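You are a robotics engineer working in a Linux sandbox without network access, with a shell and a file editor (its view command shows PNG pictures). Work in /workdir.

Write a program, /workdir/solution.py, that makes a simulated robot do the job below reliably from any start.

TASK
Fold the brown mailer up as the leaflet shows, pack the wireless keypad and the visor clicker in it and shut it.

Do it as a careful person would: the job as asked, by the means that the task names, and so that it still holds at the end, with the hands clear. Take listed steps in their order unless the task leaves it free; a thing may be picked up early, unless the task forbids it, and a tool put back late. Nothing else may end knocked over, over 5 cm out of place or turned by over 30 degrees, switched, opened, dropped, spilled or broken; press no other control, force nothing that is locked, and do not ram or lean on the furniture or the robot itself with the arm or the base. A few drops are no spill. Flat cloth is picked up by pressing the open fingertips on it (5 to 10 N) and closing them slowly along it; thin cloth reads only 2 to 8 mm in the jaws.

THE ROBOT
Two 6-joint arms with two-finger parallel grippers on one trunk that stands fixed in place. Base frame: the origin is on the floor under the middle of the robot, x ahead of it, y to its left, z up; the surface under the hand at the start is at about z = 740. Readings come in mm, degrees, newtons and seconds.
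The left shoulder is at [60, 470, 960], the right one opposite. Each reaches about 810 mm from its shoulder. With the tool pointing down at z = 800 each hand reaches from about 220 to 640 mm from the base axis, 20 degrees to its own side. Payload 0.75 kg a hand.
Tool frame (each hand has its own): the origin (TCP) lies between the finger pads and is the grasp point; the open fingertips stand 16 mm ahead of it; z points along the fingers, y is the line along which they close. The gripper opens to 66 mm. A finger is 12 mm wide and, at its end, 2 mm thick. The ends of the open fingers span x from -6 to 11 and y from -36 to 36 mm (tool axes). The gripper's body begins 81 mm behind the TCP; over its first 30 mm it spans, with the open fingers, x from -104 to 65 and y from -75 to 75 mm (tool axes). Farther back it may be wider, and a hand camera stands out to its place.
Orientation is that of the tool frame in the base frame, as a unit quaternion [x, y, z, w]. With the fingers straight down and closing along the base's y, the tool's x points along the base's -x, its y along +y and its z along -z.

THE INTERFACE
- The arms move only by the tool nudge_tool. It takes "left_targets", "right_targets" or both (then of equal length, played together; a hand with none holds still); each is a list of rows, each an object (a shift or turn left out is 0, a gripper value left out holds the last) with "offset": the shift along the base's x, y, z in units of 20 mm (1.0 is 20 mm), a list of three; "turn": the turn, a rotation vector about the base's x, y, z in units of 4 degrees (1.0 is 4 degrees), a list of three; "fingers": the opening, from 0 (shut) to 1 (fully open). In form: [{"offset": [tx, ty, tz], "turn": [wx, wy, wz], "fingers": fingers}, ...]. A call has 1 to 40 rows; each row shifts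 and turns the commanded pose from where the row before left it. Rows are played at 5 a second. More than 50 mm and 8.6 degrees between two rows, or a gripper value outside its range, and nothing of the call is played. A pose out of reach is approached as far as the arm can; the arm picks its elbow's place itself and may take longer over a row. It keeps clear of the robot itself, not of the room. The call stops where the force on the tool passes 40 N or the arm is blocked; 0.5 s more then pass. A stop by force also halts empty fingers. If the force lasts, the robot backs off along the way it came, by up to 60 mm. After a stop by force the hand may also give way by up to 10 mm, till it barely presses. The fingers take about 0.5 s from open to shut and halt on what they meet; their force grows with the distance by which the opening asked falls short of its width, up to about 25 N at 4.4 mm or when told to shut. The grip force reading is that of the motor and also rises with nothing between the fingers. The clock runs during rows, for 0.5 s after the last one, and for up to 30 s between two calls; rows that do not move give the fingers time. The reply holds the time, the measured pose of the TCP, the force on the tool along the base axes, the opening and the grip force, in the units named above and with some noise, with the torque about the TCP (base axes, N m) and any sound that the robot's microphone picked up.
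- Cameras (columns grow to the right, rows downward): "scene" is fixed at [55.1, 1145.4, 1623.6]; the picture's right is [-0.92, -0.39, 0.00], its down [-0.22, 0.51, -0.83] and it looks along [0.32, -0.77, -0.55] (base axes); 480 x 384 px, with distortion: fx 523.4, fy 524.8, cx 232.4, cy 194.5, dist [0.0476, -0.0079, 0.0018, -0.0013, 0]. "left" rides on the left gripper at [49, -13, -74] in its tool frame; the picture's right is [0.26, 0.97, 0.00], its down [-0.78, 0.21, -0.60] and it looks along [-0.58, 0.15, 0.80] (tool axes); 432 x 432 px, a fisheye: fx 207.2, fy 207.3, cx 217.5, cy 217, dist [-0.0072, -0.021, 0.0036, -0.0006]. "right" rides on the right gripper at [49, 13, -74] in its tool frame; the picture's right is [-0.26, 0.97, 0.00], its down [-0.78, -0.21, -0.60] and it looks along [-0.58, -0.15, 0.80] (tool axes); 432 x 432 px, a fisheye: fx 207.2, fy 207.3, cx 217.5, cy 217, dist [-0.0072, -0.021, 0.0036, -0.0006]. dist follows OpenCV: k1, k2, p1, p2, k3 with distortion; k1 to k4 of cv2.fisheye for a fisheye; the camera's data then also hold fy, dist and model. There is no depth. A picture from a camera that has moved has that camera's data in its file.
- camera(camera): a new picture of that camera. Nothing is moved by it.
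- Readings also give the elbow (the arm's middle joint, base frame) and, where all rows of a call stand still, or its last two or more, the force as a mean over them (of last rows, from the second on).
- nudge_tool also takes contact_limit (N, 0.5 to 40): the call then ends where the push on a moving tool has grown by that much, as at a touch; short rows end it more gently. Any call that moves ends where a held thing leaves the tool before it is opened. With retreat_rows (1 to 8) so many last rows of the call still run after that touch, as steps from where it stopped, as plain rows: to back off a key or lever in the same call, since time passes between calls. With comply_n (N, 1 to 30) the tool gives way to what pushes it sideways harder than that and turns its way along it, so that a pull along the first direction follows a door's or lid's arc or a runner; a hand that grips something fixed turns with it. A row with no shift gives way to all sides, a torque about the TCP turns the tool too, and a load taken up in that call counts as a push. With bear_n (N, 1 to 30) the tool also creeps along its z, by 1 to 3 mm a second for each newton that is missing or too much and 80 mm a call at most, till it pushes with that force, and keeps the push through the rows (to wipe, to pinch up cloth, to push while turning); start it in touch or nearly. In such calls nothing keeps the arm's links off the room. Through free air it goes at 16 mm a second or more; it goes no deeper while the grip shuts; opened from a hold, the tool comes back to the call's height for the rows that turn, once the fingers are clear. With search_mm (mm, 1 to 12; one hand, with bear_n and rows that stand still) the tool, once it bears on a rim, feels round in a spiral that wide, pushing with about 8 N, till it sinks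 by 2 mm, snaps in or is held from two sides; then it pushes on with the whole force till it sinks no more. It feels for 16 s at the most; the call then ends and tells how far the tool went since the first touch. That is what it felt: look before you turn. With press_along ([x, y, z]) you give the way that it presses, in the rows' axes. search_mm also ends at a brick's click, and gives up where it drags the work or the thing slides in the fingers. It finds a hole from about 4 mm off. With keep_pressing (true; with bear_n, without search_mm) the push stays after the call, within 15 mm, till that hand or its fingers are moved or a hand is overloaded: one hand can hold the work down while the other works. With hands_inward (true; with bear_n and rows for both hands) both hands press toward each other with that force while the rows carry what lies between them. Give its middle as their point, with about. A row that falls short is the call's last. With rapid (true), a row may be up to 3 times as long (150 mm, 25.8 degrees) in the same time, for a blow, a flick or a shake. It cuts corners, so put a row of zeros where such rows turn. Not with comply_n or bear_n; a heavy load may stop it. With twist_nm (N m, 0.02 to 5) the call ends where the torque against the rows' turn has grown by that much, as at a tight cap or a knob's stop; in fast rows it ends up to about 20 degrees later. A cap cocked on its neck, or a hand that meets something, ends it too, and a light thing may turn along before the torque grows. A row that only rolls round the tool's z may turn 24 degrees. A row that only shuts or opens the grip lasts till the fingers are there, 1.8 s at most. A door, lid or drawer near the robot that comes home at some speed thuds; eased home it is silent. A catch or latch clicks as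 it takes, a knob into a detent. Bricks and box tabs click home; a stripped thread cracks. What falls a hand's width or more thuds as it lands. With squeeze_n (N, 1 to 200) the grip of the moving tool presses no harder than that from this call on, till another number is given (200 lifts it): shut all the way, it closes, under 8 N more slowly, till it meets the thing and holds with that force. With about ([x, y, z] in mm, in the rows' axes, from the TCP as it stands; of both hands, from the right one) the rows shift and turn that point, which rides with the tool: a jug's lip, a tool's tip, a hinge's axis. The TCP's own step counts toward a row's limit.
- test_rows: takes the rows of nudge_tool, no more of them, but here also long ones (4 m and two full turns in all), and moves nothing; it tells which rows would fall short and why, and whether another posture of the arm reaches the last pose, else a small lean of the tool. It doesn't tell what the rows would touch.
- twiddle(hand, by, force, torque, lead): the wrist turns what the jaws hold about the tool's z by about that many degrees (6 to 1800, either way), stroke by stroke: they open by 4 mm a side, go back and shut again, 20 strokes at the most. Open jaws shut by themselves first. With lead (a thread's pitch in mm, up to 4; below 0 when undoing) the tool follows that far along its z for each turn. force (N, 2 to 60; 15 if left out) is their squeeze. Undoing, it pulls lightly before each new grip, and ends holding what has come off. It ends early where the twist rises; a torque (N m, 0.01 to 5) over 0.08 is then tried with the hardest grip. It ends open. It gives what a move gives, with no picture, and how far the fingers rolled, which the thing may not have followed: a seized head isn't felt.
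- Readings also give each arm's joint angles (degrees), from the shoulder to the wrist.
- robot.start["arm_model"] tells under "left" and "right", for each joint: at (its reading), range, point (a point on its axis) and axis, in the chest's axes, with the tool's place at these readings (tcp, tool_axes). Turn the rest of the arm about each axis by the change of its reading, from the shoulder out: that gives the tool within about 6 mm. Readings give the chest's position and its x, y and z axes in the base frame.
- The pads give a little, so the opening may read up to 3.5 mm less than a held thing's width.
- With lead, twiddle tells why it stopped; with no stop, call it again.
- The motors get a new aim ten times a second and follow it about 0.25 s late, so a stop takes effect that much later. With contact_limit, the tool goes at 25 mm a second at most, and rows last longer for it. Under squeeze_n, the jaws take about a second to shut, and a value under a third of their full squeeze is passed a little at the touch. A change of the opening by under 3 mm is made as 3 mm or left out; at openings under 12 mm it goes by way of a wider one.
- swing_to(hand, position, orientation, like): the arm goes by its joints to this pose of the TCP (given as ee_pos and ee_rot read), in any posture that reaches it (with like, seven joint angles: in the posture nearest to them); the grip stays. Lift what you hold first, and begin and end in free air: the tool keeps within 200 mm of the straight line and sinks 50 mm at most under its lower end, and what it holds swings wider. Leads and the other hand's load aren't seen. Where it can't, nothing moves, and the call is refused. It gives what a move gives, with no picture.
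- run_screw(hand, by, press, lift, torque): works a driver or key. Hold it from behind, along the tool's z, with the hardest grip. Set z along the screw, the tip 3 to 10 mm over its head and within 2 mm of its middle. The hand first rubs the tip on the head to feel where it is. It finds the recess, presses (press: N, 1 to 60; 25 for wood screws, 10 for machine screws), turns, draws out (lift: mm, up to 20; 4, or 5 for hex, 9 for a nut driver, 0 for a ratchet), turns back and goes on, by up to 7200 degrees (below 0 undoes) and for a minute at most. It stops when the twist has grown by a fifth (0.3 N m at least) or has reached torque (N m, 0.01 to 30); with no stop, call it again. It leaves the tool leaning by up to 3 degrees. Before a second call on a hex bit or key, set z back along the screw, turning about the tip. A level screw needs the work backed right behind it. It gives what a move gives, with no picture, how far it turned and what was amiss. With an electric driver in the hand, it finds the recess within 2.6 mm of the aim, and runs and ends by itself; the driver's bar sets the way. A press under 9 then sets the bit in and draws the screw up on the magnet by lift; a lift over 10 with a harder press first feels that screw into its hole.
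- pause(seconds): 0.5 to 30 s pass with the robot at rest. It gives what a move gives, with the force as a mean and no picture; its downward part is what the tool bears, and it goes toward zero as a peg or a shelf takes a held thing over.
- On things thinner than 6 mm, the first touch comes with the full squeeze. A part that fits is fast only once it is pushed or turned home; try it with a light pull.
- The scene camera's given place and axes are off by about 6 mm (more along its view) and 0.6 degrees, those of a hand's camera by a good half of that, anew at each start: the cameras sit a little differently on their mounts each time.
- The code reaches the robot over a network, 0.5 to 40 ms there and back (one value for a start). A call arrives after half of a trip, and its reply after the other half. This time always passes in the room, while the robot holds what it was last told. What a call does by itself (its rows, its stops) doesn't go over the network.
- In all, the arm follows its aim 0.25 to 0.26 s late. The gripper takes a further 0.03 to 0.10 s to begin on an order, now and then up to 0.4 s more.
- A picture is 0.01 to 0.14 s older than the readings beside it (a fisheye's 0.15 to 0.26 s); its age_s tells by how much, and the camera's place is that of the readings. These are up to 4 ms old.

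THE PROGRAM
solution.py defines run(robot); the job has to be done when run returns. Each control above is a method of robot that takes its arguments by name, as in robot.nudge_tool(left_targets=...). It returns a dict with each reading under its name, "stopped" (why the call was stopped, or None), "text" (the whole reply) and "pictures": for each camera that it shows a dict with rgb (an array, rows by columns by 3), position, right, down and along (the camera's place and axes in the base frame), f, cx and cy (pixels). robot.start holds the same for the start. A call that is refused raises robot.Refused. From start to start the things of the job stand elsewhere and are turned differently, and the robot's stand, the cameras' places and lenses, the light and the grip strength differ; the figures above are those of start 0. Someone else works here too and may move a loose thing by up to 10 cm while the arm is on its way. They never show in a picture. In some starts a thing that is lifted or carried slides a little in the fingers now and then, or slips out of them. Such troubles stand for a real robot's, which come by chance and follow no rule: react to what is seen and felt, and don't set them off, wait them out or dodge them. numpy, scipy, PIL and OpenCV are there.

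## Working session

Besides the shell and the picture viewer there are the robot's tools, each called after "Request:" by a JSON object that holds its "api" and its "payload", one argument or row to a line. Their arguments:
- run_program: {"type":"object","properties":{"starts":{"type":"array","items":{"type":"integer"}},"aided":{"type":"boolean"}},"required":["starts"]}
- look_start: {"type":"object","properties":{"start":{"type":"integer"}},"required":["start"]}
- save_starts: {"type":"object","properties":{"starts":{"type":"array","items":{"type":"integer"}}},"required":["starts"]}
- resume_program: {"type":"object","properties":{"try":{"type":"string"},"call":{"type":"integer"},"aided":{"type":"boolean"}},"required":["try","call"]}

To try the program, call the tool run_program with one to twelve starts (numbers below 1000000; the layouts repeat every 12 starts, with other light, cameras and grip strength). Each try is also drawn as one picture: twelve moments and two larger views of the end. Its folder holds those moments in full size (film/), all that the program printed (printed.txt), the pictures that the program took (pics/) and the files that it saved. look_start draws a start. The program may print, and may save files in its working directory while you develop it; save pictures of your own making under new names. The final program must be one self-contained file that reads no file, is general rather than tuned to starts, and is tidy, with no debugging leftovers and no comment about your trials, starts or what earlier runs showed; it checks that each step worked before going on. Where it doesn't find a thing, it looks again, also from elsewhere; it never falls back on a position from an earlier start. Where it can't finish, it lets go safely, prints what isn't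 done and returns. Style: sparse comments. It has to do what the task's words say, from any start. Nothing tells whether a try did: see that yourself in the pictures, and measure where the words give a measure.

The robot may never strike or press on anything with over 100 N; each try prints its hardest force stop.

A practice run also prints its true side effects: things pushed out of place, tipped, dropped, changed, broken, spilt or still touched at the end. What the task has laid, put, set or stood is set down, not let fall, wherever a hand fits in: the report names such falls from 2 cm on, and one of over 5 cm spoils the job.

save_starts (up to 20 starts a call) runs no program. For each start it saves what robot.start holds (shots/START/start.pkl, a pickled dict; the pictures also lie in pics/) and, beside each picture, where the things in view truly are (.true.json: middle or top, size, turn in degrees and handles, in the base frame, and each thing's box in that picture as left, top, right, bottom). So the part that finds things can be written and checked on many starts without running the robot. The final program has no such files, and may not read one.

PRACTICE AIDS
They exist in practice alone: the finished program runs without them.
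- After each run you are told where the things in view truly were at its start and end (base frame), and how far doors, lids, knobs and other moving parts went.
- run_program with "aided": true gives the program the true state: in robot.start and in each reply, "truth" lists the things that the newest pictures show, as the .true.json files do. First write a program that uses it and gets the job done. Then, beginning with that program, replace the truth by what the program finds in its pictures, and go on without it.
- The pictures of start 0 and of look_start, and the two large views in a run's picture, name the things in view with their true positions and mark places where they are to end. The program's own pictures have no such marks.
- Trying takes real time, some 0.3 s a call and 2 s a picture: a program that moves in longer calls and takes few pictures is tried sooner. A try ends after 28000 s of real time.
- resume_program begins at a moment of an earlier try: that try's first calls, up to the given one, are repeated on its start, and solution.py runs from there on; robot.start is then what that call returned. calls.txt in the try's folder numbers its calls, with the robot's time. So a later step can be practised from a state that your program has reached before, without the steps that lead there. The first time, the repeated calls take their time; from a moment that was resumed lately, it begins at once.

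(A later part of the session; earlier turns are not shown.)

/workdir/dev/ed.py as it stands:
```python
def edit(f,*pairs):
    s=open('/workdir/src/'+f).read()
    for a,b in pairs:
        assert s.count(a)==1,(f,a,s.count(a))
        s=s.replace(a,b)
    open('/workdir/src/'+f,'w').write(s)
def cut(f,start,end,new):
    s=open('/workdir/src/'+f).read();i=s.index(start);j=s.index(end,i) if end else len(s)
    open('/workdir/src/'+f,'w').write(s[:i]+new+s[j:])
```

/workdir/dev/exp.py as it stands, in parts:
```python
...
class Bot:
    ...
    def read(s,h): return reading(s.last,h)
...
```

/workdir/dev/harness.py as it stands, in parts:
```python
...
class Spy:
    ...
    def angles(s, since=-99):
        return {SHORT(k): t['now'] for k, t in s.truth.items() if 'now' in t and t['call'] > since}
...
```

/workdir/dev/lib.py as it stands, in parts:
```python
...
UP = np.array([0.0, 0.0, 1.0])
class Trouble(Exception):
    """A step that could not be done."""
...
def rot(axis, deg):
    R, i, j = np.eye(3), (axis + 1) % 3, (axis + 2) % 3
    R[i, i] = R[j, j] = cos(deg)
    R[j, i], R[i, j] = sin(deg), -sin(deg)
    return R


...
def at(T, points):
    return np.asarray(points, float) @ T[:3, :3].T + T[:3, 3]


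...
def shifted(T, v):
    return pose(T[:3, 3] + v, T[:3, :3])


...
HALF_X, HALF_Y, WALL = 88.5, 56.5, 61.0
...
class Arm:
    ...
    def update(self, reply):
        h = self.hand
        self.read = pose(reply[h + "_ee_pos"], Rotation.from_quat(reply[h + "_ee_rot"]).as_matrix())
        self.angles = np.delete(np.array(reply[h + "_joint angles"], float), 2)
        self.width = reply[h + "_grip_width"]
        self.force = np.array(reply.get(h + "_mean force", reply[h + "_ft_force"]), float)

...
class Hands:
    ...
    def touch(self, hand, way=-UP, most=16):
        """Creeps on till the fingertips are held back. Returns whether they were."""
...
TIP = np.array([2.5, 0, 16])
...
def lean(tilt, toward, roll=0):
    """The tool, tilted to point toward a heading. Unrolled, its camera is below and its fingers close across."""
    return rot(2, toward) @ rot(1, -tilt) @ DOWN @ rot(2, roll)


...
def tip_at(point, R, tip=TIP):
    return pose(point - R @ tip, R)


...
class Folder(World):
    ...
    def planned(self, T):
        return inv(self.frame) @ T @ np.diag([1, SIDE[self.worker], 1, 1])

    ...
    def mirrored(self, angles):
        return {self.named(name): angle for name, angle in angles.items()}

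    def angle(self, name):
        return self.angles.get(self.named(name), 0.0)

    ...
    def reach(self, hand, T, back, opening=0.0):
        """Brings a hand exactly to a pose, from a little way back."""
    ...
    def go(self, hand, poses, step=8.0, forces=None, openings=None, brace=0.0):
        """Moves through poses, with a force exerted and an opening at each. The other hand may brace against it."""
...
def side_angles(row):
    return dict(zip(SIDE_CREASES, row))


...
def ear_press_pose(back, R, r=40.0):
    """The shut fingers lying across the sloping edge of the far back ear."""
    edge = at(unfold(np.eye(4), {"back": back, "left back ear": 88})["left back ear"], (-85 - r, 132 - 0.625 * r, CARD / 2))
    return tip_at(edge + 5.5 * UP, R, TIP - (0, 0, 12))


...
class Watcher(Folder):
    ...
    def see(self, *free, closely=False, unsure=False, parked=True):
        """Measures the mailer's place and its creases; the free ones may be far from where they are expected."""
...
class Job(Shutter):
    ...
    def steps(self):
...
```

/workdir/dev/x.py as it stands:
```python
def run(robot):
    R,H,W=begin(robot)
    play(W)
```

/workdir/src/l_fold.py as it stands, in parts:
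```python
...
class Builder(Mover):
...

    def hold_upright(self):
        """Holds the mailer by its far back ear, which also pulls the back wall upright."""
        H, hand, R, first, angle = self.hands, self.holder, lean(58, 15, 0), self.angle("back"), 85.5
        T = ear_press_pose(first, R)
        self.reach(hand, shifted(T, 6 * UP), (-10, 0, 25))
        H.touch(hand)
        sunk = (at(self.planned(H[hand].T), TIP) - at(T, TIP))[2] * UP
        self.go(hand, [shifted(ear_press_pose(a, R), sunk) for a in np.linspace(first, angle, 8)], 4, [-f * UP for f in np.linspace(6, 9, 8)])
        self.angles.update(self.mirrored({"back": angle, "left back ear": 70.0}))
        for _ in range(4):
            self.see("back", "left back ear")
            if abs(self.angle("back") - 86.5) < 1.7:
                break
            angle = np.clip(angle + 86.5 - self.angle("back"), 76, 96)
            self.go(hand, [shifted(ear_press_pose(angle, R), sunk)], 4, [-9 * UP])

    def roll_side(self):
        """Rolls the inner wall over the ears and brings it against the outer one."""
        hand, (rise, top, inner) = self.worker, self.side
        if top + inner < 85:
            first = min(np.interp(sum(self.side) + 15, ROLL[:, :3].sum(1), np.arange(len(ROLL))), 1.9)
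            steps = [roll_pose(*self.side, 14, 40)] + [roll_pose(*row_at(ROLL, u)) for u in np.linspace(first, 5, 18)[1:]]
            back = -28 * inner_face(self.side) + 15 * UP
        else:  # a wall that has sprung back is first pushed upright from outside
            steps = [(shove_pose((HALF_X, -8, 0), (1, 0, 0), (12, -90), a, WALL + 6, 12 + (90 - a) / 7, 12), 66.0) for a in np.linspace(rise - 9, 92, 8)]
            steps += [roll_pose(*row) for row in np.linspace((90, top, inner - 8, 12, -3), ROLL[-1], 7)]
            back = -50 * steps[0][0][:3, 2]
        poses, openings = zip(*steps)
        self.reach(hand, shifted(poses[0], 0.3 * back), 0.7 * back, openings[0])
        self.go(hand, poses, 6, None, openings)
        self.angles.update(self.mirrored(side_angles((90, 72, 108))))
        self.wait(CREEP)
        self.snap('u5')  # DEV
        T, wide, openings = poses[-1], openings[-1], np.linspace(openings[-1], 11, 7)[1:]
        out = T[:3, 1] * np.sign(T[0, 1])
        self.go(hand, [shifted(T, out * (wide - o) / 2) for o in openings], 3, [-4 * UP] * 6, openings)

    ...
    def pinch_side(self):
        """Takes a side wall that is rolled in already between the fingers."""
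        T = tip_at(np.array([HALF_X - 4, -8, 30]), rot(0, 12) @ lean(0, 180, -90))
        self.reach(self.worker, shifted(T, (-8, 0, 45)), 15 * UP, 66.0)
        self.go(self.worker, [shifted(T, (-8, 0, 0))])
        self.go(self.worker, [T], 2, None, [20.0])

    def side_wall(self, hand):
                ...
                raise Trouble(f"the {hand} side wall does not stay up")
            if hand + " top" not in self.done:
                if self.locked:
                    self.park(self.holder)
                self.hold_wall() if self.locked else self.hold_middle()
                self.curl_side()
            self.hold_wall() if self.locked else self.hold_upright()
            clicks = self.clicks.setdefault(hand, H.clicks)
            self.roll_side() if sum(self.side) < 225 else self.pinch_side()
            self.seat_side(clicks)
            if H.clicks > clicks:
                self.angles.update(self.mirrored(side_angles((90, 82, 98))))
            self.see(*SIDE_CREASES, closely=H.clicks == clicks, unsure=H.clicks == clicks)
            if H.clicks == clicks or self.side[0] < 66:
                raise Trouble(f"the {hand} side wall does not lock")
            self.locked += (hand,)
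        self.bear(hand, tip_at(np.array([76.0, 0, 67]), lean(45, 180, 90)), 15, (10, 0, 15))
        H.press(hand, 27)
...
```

```bash
cd /workdir; cat > /tmp/ed1.py <<'E'
exec(open('dev/ed.py').read())
cut('l_fold.py','    def hold_upright(self):','    def roll_side','''    def hold_upright(self):
        """Holds the mailer by its far back ear, which also pulls the back wall upright."""
        H, hand, R, first = self.hands, self.holder, lean(58, 15, 0), self.angle("back")
        T = ear_press_pose(first, R)
        self.reach(hand, shifted(T, 6 * UP), (-10, 0, 25))
        H.touch(hand)
        sunk = (at(self.planned(H[hand].T), TIP) - at(T, TIP))[2] * UP
        self.go(hand, [shifted(ear_press_pose(a, R), sunk) for a in np.linspace(first, 85.5, 8)], 4, [-f * UP for f in np.linspace(6, 9, 8)])
        self.angles.update(self.mirrored({"back": 85.5, "left back ear": 70.0}))
        for _ in range(4):
            self.see("back", "left back ear")
            if 83 < self.angle("back") < 90:
                break
            self.pull_ear(np.clip(86.5 - self.angle("back"), -4, 5))
        if self.angle("back") < 79:
            raise Trouble("the back wall does not come upright")

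    def pull_ear(self, degrees):
        """Moves the hand on the ear on round the back wall's crease."""
        T = self.planned(self.hands[self.holder].target)
        self.go(self.holder, [shifted(T, np.cross((np.radians(degrees), 0, 0), at(T, TIP) - (0, HALF_Y, 0)))], 4, [-9 * UP])

''')
edit('l_fold.py',('''            back = -50 * steps[0][0][:3, 2]
''','''            back = -50 * steps[0][0][:3, 2]
            if not self.locked:
                self.pull_ear(9)
'''),
('''        self.angles.update(self.mirrored(side_angles((90, 72, 108))))
''','''        self.angles.update(self.mirrored(side_angles((90, 72, 108))))
        if not self.locked and top + inner < 85:
            self.pull_ear(5)  # the near back ear must be well down for the wall to close over it
'''),
('''            self.roll_side() if sum(self.side) < 225 else self.pinch_side()
''','''            self.roll_side() if sum(self.side) < 225 else self.pinch_side()
'''),
('''        T = tip_at(np.array([HALF_X - 4, -8, 30]), rot(0, 12) @ lean(0, 180, -90))
''','''        T = tip_at(np.array([HALF_X - 4, -8, 30]), rot(0, 12) @ lean(0, 180, -90))
        if not self.locked:
            self.pull_ear(5)
'''))
E
python3 /tmp/ed1.py; python3 dev/mk.py dev/x.py; timeout 300 python3 dev/dry.py 74 97,99,104,107 | cut -c1-150 | grep -v "ok=True\|hook\|packed\|slid\|tuck grip"; python3 dev/mk.py dev/x.py
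```

```text
===== 97
spot [390. -40.] -91.0
  choose left ((0, 0), 43, 79, 38) 12.4
  choose left (8, 0, 20) 1.9
  choose left (30, 0, -25) 19.2
draw clicker [-173.9  -46.6    0. ]
  choose right (-18, 0, 0) 14.3
draw keypad [40.  0.  0.]
  choose left (-35, 63, -18, -45) 3.8
===== 99
spot [370.   8.] -91.0
  choose left (8, 0, 20) 1.9
draw clicker [-70.7  70.7   0. ]
===== 104
spot [382. -10.] -91.0
aside keypad (578, -188, 90) (0, 0, 0)
  choose left (8, 0, 20) 1.9
===== 107
spot [378. -34.] -89.0
aside keypad (554, -236, 0) (0, 0, 0)
  choose left ((0, 0), 43, 79, 38) 12.4
  choose left (-24, -10, -45) -2.5
  choose left (8, 0, 20) 1.9
  choose left (-20, 0, 0) 3.9
  choose left (-45, 55, -30, -45) 3.6
   NEAR {'shut>back_up>reach>travel': -3, 'reach>move>move>follow': 2, 'shut>go': -3, 'shut>park>look_from>travel': 4}
```

```bash
cd /workdir; ls; wc -l src/*.py; ls runs 2>/dev/null | tail -5; tail -30 solution.py
```

```text
dev
pics
runs
shots
solution.py
src
start0
tools_truth.py
v
   195 src/a_geom.py
    85 src/b_model.py
   138 src/c_fit.py
   269 src/d_arms.py
    45 src/e_calib.py
    96 src/f_shape.py
   125 src/g_world.py
   276 src/h_touch.py
   156 src/i_find.py
   167 src/j_look.py
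   268 src/k_move.py
   323 src/l_fold.py
   100 src/m_pack.py
   167 src/m_shut.py
    88 src/z_run.py
  2498 total
076_start103
076_start105
076_start106
077_start102
078_start103
    v = _look(self, camera); v.n = self.robot.n; return v
Hands.look = look
def begin(robot, path=None, quiet=True, cls=None):
    global LOG
    if quiet: LOG = open('log.txt', 'w')
    R = Spy(robot); H = Hands(R); W = (cls or Dev)(H); W.base = 0
    import re; W.start = int((re.findall(r'start(\d+)', os.getcwd()) or [-1])[-1]); print(os.getcwd())
    if path:
        C = pickle.load(open(path, 'rb')); W.base = C['n']; W.__dict__.update(C['world']); H.clicks = C['clicks']
        for h in HANDS: H[h].__dict__.update(C['arms'][h]); H[h].lag = np.clip(H[h].lag, LAG - 1.2, LAG + 1.2)
        W.obstacles = {k: (BLOCKS.get(k, ROUND_LEAFLET), T) for k, T in C['obstacles'].items()}
        R.truth = {k: dict(t, call=-9) for k, t in C['truth'].items()}; R.n = W.base; W.base = 0
    return R, H, W
def play(W, first=0, last=99):
    R = W.hands.robot
    for k, step in enumerate(W.steps()):
        if first <= k <= last:
            try: ok = W.attempt(*step)
            except Exception as e:
                print(traceback.format_exc()[-900:]); print(f'CRASH {e!r} in', [f.name for f in traceback.extract_tb(e.__traceback__)][1:], loud=True); ok = False
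            if not ok: print(f'FAILED step {k} {step[0]} at call {R.n + W.base} t {R.last["time"]:.0f}', loud=True); return False
            mark(W, str(k))
    print(f'done, t {R.last["time"]:.0f} cpu {time.process_time():.0f} stops {R.odd} retries {getattr(W, "fails", 0)}', loud=True); return True
def inbox(W, name):
    R = W.hands.robot; t = R.truth[{'clicker': 'visor clicker', 'keypad': 'wireless keypad'}[name]]
    return at(inv(R.M()), t['centre']), round(wrap(t['yaw'] - R.truth['brown mailer']['yaw'])), t.get('tilt'), t['call']

def run(robot):
    R,H,W=begin(robot)
    play(W)
```

Request:
{"api": "run_program", "payload": {
  "starts": [108,109,110,111,112,113,114,115,116,117,118,119],
  "aided": true
}}

```text
start 108: the program ran to its end; ended at 1734 s after 985 calls; force stops 0; side effects: none; picture: runs/079_start108/film.png
truly, at the start (base frame, mm): brown mailer middle [348.0, 23.0, 741.0], turned -118.0 degrees; wireless keypad middle [548.0, -341.0, 749.0], turned 74.0 degrees; brown mailer inside top [352.0, 21.0, 743.0], turned -118.0 degrees; visor clicker middle [426.0, 338.0, 748.0], turned -137.0 degrees; brown mailer left wall top middle [420.0, 158.0, 741.0], turned to 0.0 degrees (shut 90.0, open 0.0); brown mailer left front ear middle [324.0, 160.0, 741.0], turned to -0.0 degrees (shut 90.0, open 0.0); brown mailer left outer wall middle [404.0, 128.0, 741.0], turned to -0.0 degrees (shut 90.0, open 0.0); brown mailer left inner wall middle [435.0, 188.0, 741.0], turned to 0.0 degrees (shut 90.0, open 0.0); brown mailer left back ear middle [475.0, 80.0, 741.0], turned to 0.0 degrees (shut 90.0, open 0.0); brown mailer front wall middle [272.0, 64.0, 741.0], turned to 0.0 degrees (shut 90.0, open 0.0); brown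 mailer right wall top middle [276.0, -112.0, 741.0], turned to 0.0 degrees (shut 90.0, open 0.0); brown mailer right outer wall middle [292.0, -82.0, 741.0], turned to -0.0 degrees (shut 90.0, open 0.0); brown mailer back wall middle [425.0, -18.0, 741.0], turned to -0.0 degrees (shut 90.0, open 0.0); brown mailer right inner wall middle [261.0, -141.0, 741.0], turned to 0.0 degrees (shut 90.0, open 0.0); brown mailer right front ear middle [221.0, -34.0, 741.0], turned to -0.0 degrees (shut 90.0, open 0.0); brown mailer right back ear middle [372.0, -114.0, 741.0], turned to 0.0 degrees (shut 90.0, open 0.0)
truly, at the end (base frame, mm): brown mailer left wall top middle [334.0, 78.0, 802.0], turned to 93.5 degrees (shut 90.0, open 0.0); brown mailer right wall top middle [332.0, -92.0, 802.0], turned to 93.2 degrees (shut 90.0, open 0.0); brown mailer left outer wall middle [334.0, 82.0, 772.0], turned to 89.6 degrees (shut 90.0, open 0.0); brown mailer right outer wall middle [332.0, -96.0, 772.0], turned to 89.6 degrees (shut 90.0, open 0.0); brown mailer left lid wing middle [335.0, 70.0, 778.0], turned to 89.0 degrees (shut 90.0, open 0.0); brown mailer right lid wing middle [333.0, -84.0, 778.0], turned to 89.0 degrees (shut 90.0, open 0.0); brown mailer left inner wall middle [334.0, 74.0, 772.0], turned to 85.8 degrees (shut 90.0, open 0.0); brown mailer right inner wall middle [332.0, -88.0, 772.0], turned to 86.1 degrees (shut 90.0, open 0.0); brown mailer lid middle [333.0, -7.0, 800.0], turned to 91.2 degrees (shut 90.0, open 0.0); brown mailer front wall middle [276.0, -6.0, 772.0], turned to 89.2 degrees (shut 90.0, open 0.0); brown mailer tuck flap middle [279.0, -6.0, 771.0], turned to 88.4 degrees (shut 90.0, open 0.0); mailer leaflet middle [654.0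, 365.0, 873.0], turned -90.0 degrees
truly, parts that move: brown mailer left wall top turns from 90 (shut) to 0 (open) degrees: 0 at the start, 0 to 99.5 on the way, 93.5 at the end; brown mailer left front ear turns from 90 (shut) to 0 (open) degrees: -0 at the start, -74.8 to 143.3 on the way, 89.5 at the end; brown mailer left outer wall turns from 90 (shut) to 0 (open) degrees: -0 at the start, -0.1 to 90.4 on the way, 89.6 at the end; brown mailer left inner wall turns from 90 (shut) to 0 (open) degrees: 0 at the start, -0.1 to 110.4 on the way, 85.8 at the end; brown mailer left back ear turns from 90 (shut) to 0 (open) degrees: 0 at the start, -0.1 to 141.9 on the way, 89.5 at the end; brown mailer front wall turns from 90 (shut) to 0 (open) degrees: 0 at the start, 0 to 159.9 on the way, 89.2 at the end; brown mailer right wall top turns from 90 (shut) to 0 (open) degrees: 0 at the start, 0 to 99.4 on the way, 93.2 at the end; brown mailer right outer wall turns from 90 (shut) to 0 (open) degrees: -0 at the start, -0.3 to 90.4 on the way, 89.6 at the end
done, t 1734 cpu 105 stops 2 retries 0

start 109: the program ran to its end; ended at 1891 s after 1180 calls; force stops 0; side effects: none; picture: runs/079_start109/film.png
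truly, at the start (base frame, mm): brown mailer middle [441.0, 10.0, 741.0], turned -153.0 degrees; wireless keypad middle [246.0, -273.0, 749.0], turned 178.0 degrees; brown mailer inside top [443.0, 6.0, 743.0], turned -153.0 degrees; visor clicker middle [696.0, 204.0, 748.0], turned -20.0 degrees; brown mailer right lid wing middle [432.0, -189.0, 741.0], turned to 0.0 degrees (shut 90.0, open 0.0); brown mailer right back ear middle [383.0, -116.0, 741.0], turned to 0.0 degrees (shut 90.0, open 0.0); brown mailer right wall top middle [305.0, -60.0, 741.0], turned to 0.0 degrees (shut 90.0, open 0.0); brown mailer right inner wall middle [276.0, -75.0, 741.0], turned to 0.0 degrees (shut 90.0, open 0.0); brown mailer right outer wall middle [335.0, -45.0, 741.0], turned to -0.0 degrees (shut 90.0, open 0.0); brown mailer lid middle [520.0, -143.0, 741.0], turned to -0.0 degrees (shut 90.0, open 0.0); brown mailer back wall middle [481.0, -67.0, 741.0], turned to -0.0 degrees (shut 90.0, open 0.0); brown mailer tuck flap middle [558.0, -216.0, 741.0], turned to -0.0 degrees (shut 90.0, open 0.0); brown mailer right front ear middle [304.0, 36.0, 741.0], turned to -0.0 degrees (shut 90.0, open 0.0); brown mailer left lid wing middle [609.0, -98.0, 741.0], turned to 0.0 degrees (shut 90.0, open 0.0); brown mailer left back ear middle [578.0, -16.0, 741.0], turned to 0.0 degrees (shut 90.0, open 0.0); brown mailer front wall middle [402.0, 87.0, 741.0], turned to 0.0 degrees (shut 90.0, open 0.0)
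truly, at the end (base frame, mm): brown mailer right wall top middle [390.0, -121.0, 802.0], turned to 92.9 degrees (shut 90.0, open 0.0); brown mailer left wall top middle [388.0, 49.0, 802.0], turned to 93.5 degrees (shut 90.0, open 0.0); brown mailer right outer wall middle [390.0, -125.0, 772.0], turned to 89.6 degrees (shut 90.0, open 0.0); brown mailer right lid wing middle [390.0, -114.0, 778.0], turned to 89.0 degrees (shut 90.0, open 0.0); brown mailer left outer wall middle [388.0, 52.0, 772.0], turned to 89.6 degrees (shut 90.0, open 0.0); brown mailer right inner wall middle [390.0, -118.0, 772.0], turned to 86.4 degrees (shut 90.0, open 0.0); brown mailer left lid wing middle [389.0, 41.0, 778.0], turned to 89.0 degrees (shut 90.0, open 0.0); brown mailer left inner wall middle [388.0, 45.0, 772.0], turned to 85.8 degrees (shut 90.0, open 0.0); brown mailer lid middle [389.0, -36.0, 800.0], turned to 91.2 degrees (shut 90.0, open 0.0); brown mailer front wall middle [332.0, -37.0, 772.0], turned to 89.2 degrees (shut 90.0, open 0.0)
truly, parts that move: brown mailer right lid wing turns from 90 (shut) to 0 (open) degrees: 0 at the start, -1.4 to 148.2 on the way, 89 at the end; brown mailer right back ear turns from 90 (shut) to 0 (open) degrees: 0 at the start, 0 to 143.3 on the way, 89.5 at the end; brown mailer right wall top turns from 90 (shut) to 0 (open) degrees: 0 at the start, 0 to 95.9 on the way, 92.9 at the end; brown mailer right inner wall turns from 90 (shut) to 0 (open) degrees: 0 at the start, -0.1 to 110.2 on the way, 86.4 at the end; brown mailer right outer wall turns from 90 (shut) to 0 (open) degrees: -0 at the start, -0.4 to 90.5 on the way, 89.6 at the end; brown mailer lid turns from 90 (shut) to 0 (open) degrees: -0 at the start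, -3.7 to 91.2 on the way, 91.2 at the end; brown mailer back wall turns from 90 (shut) to 0 (open) degrees: -0 at the start, -0 to 130.8 on the way, 91.2 at the end; brown mailer tuck flap turns from 90 (shut) to 0 (open) degrees: -0 at the start, -0.2 to 116.4 on the way, 88.4 at the end
done, t 1891 cpu 113 stops 1 retries 1

start 110: the program ran to its end; ended at 1864 s after 1122 calls; force stops 0; side effects: none; picture: runs/079_start110/film.png
truly, at the start (base frame, mm): brown mailer middle [429.0, -14.0, 741.0], turned -140.0 degrees; wireless keypad middle [366.0, -286.0, 749.0], turned -157.0 degrees; brown mailer inside top [431.0, -17.0, 743.0], turned -140.0 degrees; visor clicker middle [714.0, 194.0, 748.0], turned -56.0 degrees; brown mailer right back ear middle [399.0, -150.0, 741.0], turned to 0.0 degrees (shut 90.0, open 0.0); brown mailer right lid wing middle [463.0, -211.0, 741.0], turned to 0.0 degrees (shut 90.0, open 0.0); brown mailer right wall top middle [311.0, -112.0, 741.0], turned to 0.0 degrees (shut 90.0, open 0.0); brown mailer right inner wall middle [286.0, -133.0, 741.0], turned to 0.0 degrees (shut 90.0, open 0.0); brown mailer right outer wall middle [337.0, -90.0, 741.0], turned to -0.0 degrees (shut 90.0, open 0.0); brown mailer back wall middle [485.0, -81.0, 741.0], turned to -0.0 degrees (shut 90.0, open 0.0); brown mailer lid middle [539.0, -146.0, 741.0], turned to -0.0 degrees (shut 90.0, open 0.0); brown mailer right front ear middle [289.0, -19.0, 741.0], turned to -0.0 degrees (shut 90.0, open 0.0); brown mailer tuck flap middle [592.0, -209.0, 741.0], turned to -0.0 degrees (shut 90.0, open 0.0); brown mailer front wall middle [373.0, 53.0, 741.0], turned to 0.0 degrees (shut 90.0, open 0.0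); brown mailer left back ear middle [568.0, -9.0, 741.0], turned to 0.0 degrees (shut 90.0, open 0.0); brown mailer left lid wing middle [616.0, -83.0, 741.0], turned to 0.0 degrees (shut 90.0, open 0.0)
truly, at the end (base frame, mm): brown mailer middle [387.0, -39.0, 741.0], turned -91.0 degrees; wireless keypad middle [411.0, -47.0, 752.0], turned 0.0 degrees; brown mailer inside top [391.0, -39.0, 743.0], turned -91.0 degrees; visor clicker middle [361.0, -7.0, 751.0], turned -4.0 degrees; brown mailer right lid wing middle [421.0, -120.0, 859.0], turned to 81.5 degrees (shut 90.0, open 0.0); brown mailer left lid wing middle [424.0, 40.0, 859.0], turned to 83.8 degrees (shut 90.0, open 0.0); brown mailer right wall top middle [385.0, -124.0, 802.0], turned to 92.4 degrees (shut 90.0, open 0.0); brown mailer left wall top middle [388.0, 46.0, 802.0], turned to 93.2 degrees (shut 90.0, open 0.0); brown mailer right outer wall middle [385.0, -127.0, 772.0], turned to 89.5 degrees (shut 90.0, open 0.0); brown mailer left outer wall middle [388.0, 50.0, 772.0], turned to 89.6 degrees (shut 90.0, open 0.0); brown mailer right inner wall middle [385.0, -120.0, 772.0], turned to 86.9 degrees (shut 90.0, open 0.0); brown mailer tuck flap middle [425.0, -39.0, 928.0], turned to 54.5 degrees (shut 90.0, open 0.0); brown mailer left inner wall middle [388.0, 43.0, 772.0], turned to 86.1 degrees (shut 90.0, open 0.0); brown mailer lid middle [445.0, -40.0, 857.0], turned to -0.7 degrees (shut 90.0, open 0.0); brown mailer front wall middle [330.0, -38.0, 772.0], turned to 89.2 degrees (shut 90.0, open 0.0); brown mailer back wall middle [443.0, -40.0, 772.0], turned to 89.5 degrees (shut 90.0, open 0.0)
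truly, parts that move: brown mailer right back ear turns from 90 (shut) to 0 (open) degrees: 0 at the start, -0.1 to 141.7 on the way, 89.5 at the end; brown mailer right lid wing turns from 90 (shut) to 0 (open) degrees: 0 at the start, -3.8 to 139.3 on the way, 81.5 at the end; brown mailer right wall top turns from 90 (shut) to 0 (open) degrees: 0 at the start, 0 to 94.7 on the way, 92.4 at the end; brown mailer right inner wall turns from 90 (shut) to 0 (open) degrees: 0 at the start, 0 to 109.3 on the way, 86.9 at the end; brown mailer right outer wall turns from 90 (shut) to 0 (open) degrees: -0 at the start, -0.7 to 90.4 on the way, 89.5 at the end; brown mailer back wall turns from 90 (shut) to 0 (open) degrees: -0 at the start, -0 to 132.4 on the way, 89.5 at the end; brown mailer lid turns from 90 (shut) to 0 (open) degrees: -0 at the start, -4.2 to 1.2 on the way, -0.7 at the end; brown mailer right front ear turns from 90 (shut) to 0 (open) degrees: -0 at the start, -74.5 to 145.7 on the way, 89.5 at the end
FAILED step 13 fold the right wing at call 1122 t 1853

start 111: the program ran to its end; ended at 1820 s after 1085 calls; force stops 1, the hardest at 40 N; side effects: none; picture: runs/079_start111/film.png
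truly, at the start (base frame, mm): brown mailer middle [339.0, -68.0, 741.0], turned -140.0 degrees; wireless keypad middle [284.0, -339.0, 749.0], turned 80.0 degrees; brown mailer inside top [341.0, -71.0, 743.0], turned -140.0 degrees; visor clicker middle [663.0, 125.0, 748.0], turned -143.0 degrees; brown mailer right back ear middle [310.0, -205.0, 741.0], turned to 0.0 degrees (shut 90.0, open 0.0); brown mailer right lid wing middle [374.0, -265.0, 741.0], turned to 0.0 degrees (shut 90.0, open 0.0); brown mailer back wall middle [395.0, -135.0, 741.0], turned to -0.0 degrees (shut 90.0, open 0.0); brown mailer lid middle [450.0, -200.0, 741.0], turned to -0.0 degrees (shut 90.0, open 0.0); brown mailer right outer wall middle [248.0, -145.0, 741.0], turned to -0.0 degrees (shut 90.0, open 0.0); brown mailer right wall top middle [222.0, -167.0, 741.0], turned to 0.0 degrees (shut 90.0, open 0.0); brown mailer tuck flap middle [502.0, -263.0, 741.0], turned to -0.0 degrees (shut 90.0, open 0.0); brown mailer right inner wall middle [196.0, -188.0, 741.0], turned to 0.0 degrees (shut 90.0, open 0.0); brown mailer left lid wing middle [526.0, -137.0, 741.0], turned to 0.0 degrees (shut 90.0, open 0.0); brown mailer left back ear middle [478.0, -63.0, 741.0], turned to 0.0 degrees (shut 90.0, open 0.0); brown mailer right front ear middle [200.0, -73.0, 741.0], turned to -0.0 degrees (shut 90.0, open 0.0); brown mailer front wall middle [283.0, -2.0, 741.0], turned to 0.0 degrees (shut 90.0, open 0.0)
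truly, at the end (base frame, mm): brown mailer left wall top middle [340.0, 60.0, 802.0], turned to 93.0 degrees (shut 90.0, open 0.0); brown mailer right wall top middle [343.0, -110.0, 802.0], turned to 92.4 degrees (shut 90.0, open 0.0); brown mailer left outer wall middle [339.0, 63.0, 772.0], turned to 89.6 degrees (shut 90.0, open 0.0); brown mailer right outer wall middle [343.0, -114.0, 772.0], turned to 89.6 degrees (shut 90.0, open 0.0); brown mailer left lid wing middle [340.0, 52.0, 778.0], turned to 90.4 degrees (shut 90.0, open 0.0); brown mailer left inner wall middle [340.0, 56.0, 772.0], turned to 86.3 degrees (shut 90.0, open 0.0); brown mailer right lid wing middle [344.0, -102.0, 778.0], turned to 89.9 degrees (shut 90.0, open 0.0); brown mailer right inner wall middle [343.0, -107.0, 772.0], turned to 86.9 degrees (shut 90.0, open 0.0); brown mailer lid middle [342.0, -25.0, 800.0], turned to 91.2 degrees (shut 90.0, open 0.0); brown mailer front wall middle [284.0, -26.0, 772.0], turned to 89.2 degrees (shut 90.0, open 0.0); brown mailer back wall middle [397.0, -24.0, 772.0], turned to 91.2 degrees (shut 90.0, open 0.0)
truly, parts that move: brown mailer right back ear turns from 90 (shut) to 0 (open) degrees: 0 at the start, -0.4 to 142.4 on the way, 89.5 at the end; brown mailer right lid wing turns from 90 (shut) to 0 (open) degrees: 0 at the start, -1.4 to 152 on the way, 89.9 at the end; brown mailer back wall turns from 90 (shut) to 0 (open) degrees: -0 at the start, -0 to 131.6 on the way, 91.2 at the end; brown mailer lid turns from 90 (shut) to 0 (open) degrees: -0 at the start, -4 to 91.2 on the way, 91.2 at the end; brown mailer right outer wall turns from 90 (shut) to 0 (open) degrees: -0 at the start, -0.1 to 90.4 on the way, 89.6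 at the end; brown mailer right wall top turns from 90 (shut) to 0 (open) degrees: 0 at the start, -1.6 to 95.6 on the way, 92.4 at the end; brown mailer tuck flap turns from 90 (shut) to 0 (open) degrees: -0 at the start, -0.1 to 117.2 on the way, 88.4 at the end; brown mailer right inner wall turns from 90 (shut) to 0 (open) degrees: 0 at the start, 0 to 111.2 on the way, 86.9 at the end
done, t 1820 cpu 100 stops 2 retries 1

start 112: the program ran to its end; ended at 1747 s after 1039 calls; force stops 0; side effects: none; picture: runs/079_start112/film.png
truly, at the start (base frame, mm): brown mailer middle [313.0, 128.0, 741.0], turned -108.0 degrees; wireless keypad middle [417.0, -181.0, 749.0], turned 27.0 degrees; brown mailer inside top [316.0, 127.0, 743.0], turned -108.0 degrees; visor clicker middle [473.0, 342.0, 748.0], turned -16.0 degrees; brown mailer right back ear middle [360.0, -3.0, 741.0], turned to 0.0 degrees (shut 90.0, open 0.0); brown mailer right inner wall middle [254.0, -48.0, 741.0], turned to 0.0 degrees (shut 90.0, open 0.0); brown mailer right wall top middle [265.0, -17.0, 741.0], turned to 0.0 degrees (shut 90.0, open 0.0); brown mailer right outer wall middle [275.0, 15.0, 741.0], turned to -0.0 degrees (shut 90.0, open 0.0); brown mailer right lid wing middle [446.0, -20.0, 741.0], turned to 0.0 degrees (shut 90.0, open 0.0); brown mailer left inner wall middle [371.0, 305.0, 741.0], turned to 0.0 degrees (shut 90.0, open 0.0); brown mailer left wall top middle [360.0, 274.0, 741.0], turned to 0.0 degrees (shut 90.0, open 0.0); brown mailer back wall middle [395.0, 101.0, 741.0], turned to -0.0 degrees (shut 90.0, open 0.0); mailer leaflet middle [654.0, 465.0, 873.0], turned -90.0 degrees; brown mailer right front ear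 middle [197.0, 51.0, 741.0], turned to -0.0 degrees (shut 90.0, open 0.0); brown mailer lid middle [477.0, 75.0, 741.0], turned to -0.0 degrees (shut 90.0, open 0.0); brown mailer left outer wall middle [350.0, 241.0, 741.0], turned to -0.0 degrees (shut 90.0, open 0.0)
truly, at the end (base frame, mm): brown mailer left wall top middle [328.0, 82.0, 802.0], turned to 93.7 degrees (shut 90.0, open 0.0); brown mailer right wall top middle [331.0, -88.0, 802.0], turned to 92.4 degrees (shut 90.0, open 0.0); brown mailer left outer wall middle [328.0, 85.0, 772.0], turned to 89.6 degrees (shut 90.0, open 0.0); brown mailer right outer wall middle [331.0, -92.0, 772.0], turned to 89.6 degrees (shut 90.0, open 0.0); brown mailer left lid wing middle [329.0, 74.0, 778.0], turned to 89.0 degrees (shut 90.0, open 0.0); brown mailer right lid wing middle [331.0, -81.0, 778.0], turned to 89.0 degrees (shut 90.0, open 0.0); brown mailer left inner wall middle [328.0, 78.0, 772.0], turned to 85.7 degrees (shut 90.0, open 0.0); brown mailer right inner wall middle [331.0, -85.0, 772.0], turned to 86.9 degrees (shut 90.0, open 0.0); brown mailer lid middle [330.0, -3.0, 800.0], turned to 91.3 degrees (shut 90.0, open 0.0); brown mailer front wall middle [273.0, -4.0, 772.0], turned to 89.2 degrees (shut 90.0, open 0.0)
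truly, parts that move: brown mailer right back ear turns from 90 (shut) to 0 (open) degrees: 0 at the start, 0 to 144.3 on the way, 89.5 at the end; brown mailer right inner wall turns from 90 (shut) to 0 (open) degrees: 0 at the start, -0.1 to 109.5 on the way, 86.9 at the end; brown mailer right wall top turns from 90 (shut) to 0 (open) degrees: 0 at the start, 0 to 98.9 on the way, 92.4 at the end; brown mailer right outer wall turns from 90 (shut) to 0 (open) degrees: -0 at the start, -0.8 to 90.4 on the way, 89.6 at the end; brown mailer right lid wing turns from 90 (shut) to 0 (open) degrees: 0 at the start, -3 to 150.1 on the way, 89 at the end; brown mailer left inner wall turns from 90 (shut) to 0 (open) degrees: 0 at the start, -0.1 to 106.5 on the way, 85.7 at the end; brown mailer left wall top turns from 90 (shut) to 0 (open) degrees: 0 at the start, 0 to 99.4 on the way, 93.7 at the end; brown mailer back wall turns from 90 (shut) to 0 (open) degrees: -0 at the start, -0 to 132.4 on the way, 91.2 at the end
done, t 1747 cpu 105 stops 4 retries 0

start 113: the program ran to its end; ended at 1874 s after 1100 calls; force stops 0; side effects: none; picture: runs/079_start113/film.png
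truly, at the start (base frame, mm): brown mailer middle [357.0, 73.0, 741.0], turned -106.0 degrees; wireless keypad middle [471.0, -181.0, 749.0], turned -104.0 degrees; brown mailer inside top [360.0, 72.0, 743.0], turned -106.0 degrees; visor clicker middle [456.0, 426.0, 748.0], turned -152.0 degrees; brown mailer left inner wall middle [407.0, 252.0, 741.0], turned to 0.0 degrees (shut 90.0, open 0.0); brown mailer right wall top middle [315.0, -74.0, 741.0], turned to 0.0 degrees (shut 90.0, open 0.0); brown mailer right inner wall middle [306.0, -106.0, 741.0], turned to 0.0 degrees (shut 90.0, open 0.0); brown mailer right outer wall middle [324.0, -41.0, 741.0], turned to -0.0 degrees (shut 90.0, open 0.0); brown mailer right front ear middle [244.0, -9.0, 741.0], turned to -0.0 degrees (shut 90.0, open 0.0); brown mailer left wall top middle [398.0, 220.0, 741.0], turned to 0.0 degrees (shut 90.0, open 0.0); mailer leaflet middle [654.0, 465.0, 873.0], turned -90.0 degrees; brown mailer right back ear middle [409.0, -56.0, 741.0], turned to 0.0 degrees (shut 90.0, open 0.0); brown mailer left outer wall middle [389.0, 188.0, 741.0], turned to -0.0 degrees (shut 90.0, open 0.0); brown mailer left back ear middle [469.0, 156.0, 741.0], turned to 0.0 degrees (shut 90.0, open 0.0); brown mailer left front ear middle [304.0, 202.0, 741.0], turned to -0.0 degrees (shut 90.0, open 0.0); brown mailer front wall middle [273.0, 97.0, 741.0], turned to 0.0 degrees (shut 90.0, open 0.0)
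truly, at the end (base frame, mm): brown mailer left wall top middle [342.0, 79.0, 802.0], turned to 92.9 degrees (shut 90.0, open 0.0); brown mailer right wall top middle [341.0, -91.0, 802.0], turned to 92.4 degrees (shut 90.0, open 0.0); brown mailer left outer wall middle [342.0, 82.0, 772.0], turned to 89.6 degrees (shut 90.0, open 0.0); brown mailer left lid wing middle [343.0, 71.0, 778.0], turned to 89.0 degrees (shut 90.0, open 0.0); brown mailer right outer wall middle [341.0, -95.0, 772.0], turned to 89.6 degrees (shut 90.0, open 0.0); brown mailer left inner wall middle [342.0, 75.0, 772.0], turned to 86.4 degrees (shut 90.0, open 0.0); brown mailer right lid wing middle [342.0, -84.0, 778.0], turned to 89.0 degrees (shut 90.0, open 0.0); brown mailer right inner wall middle [341.0, -88.0, 772.0], turned to 86.9 degrees (shut 90.0, open 0.0); brown mailer lid middle [342.0, -6.0, 800.0], turned to 91.2 degrees (shut 90.0, open 0.0); brown mailer front wall middle [285.0, -6.0, 772.0], turned to 89.2 degrees (shut 90.0, open 0.0); brown mailer back wall middle [398.0, -7.0, 772.0], turned to 91.2 degrees (shut 90.0, open 0.0); mailer leaflet middle [654.0, 465.0, 873.0], turned -90.0 degrees
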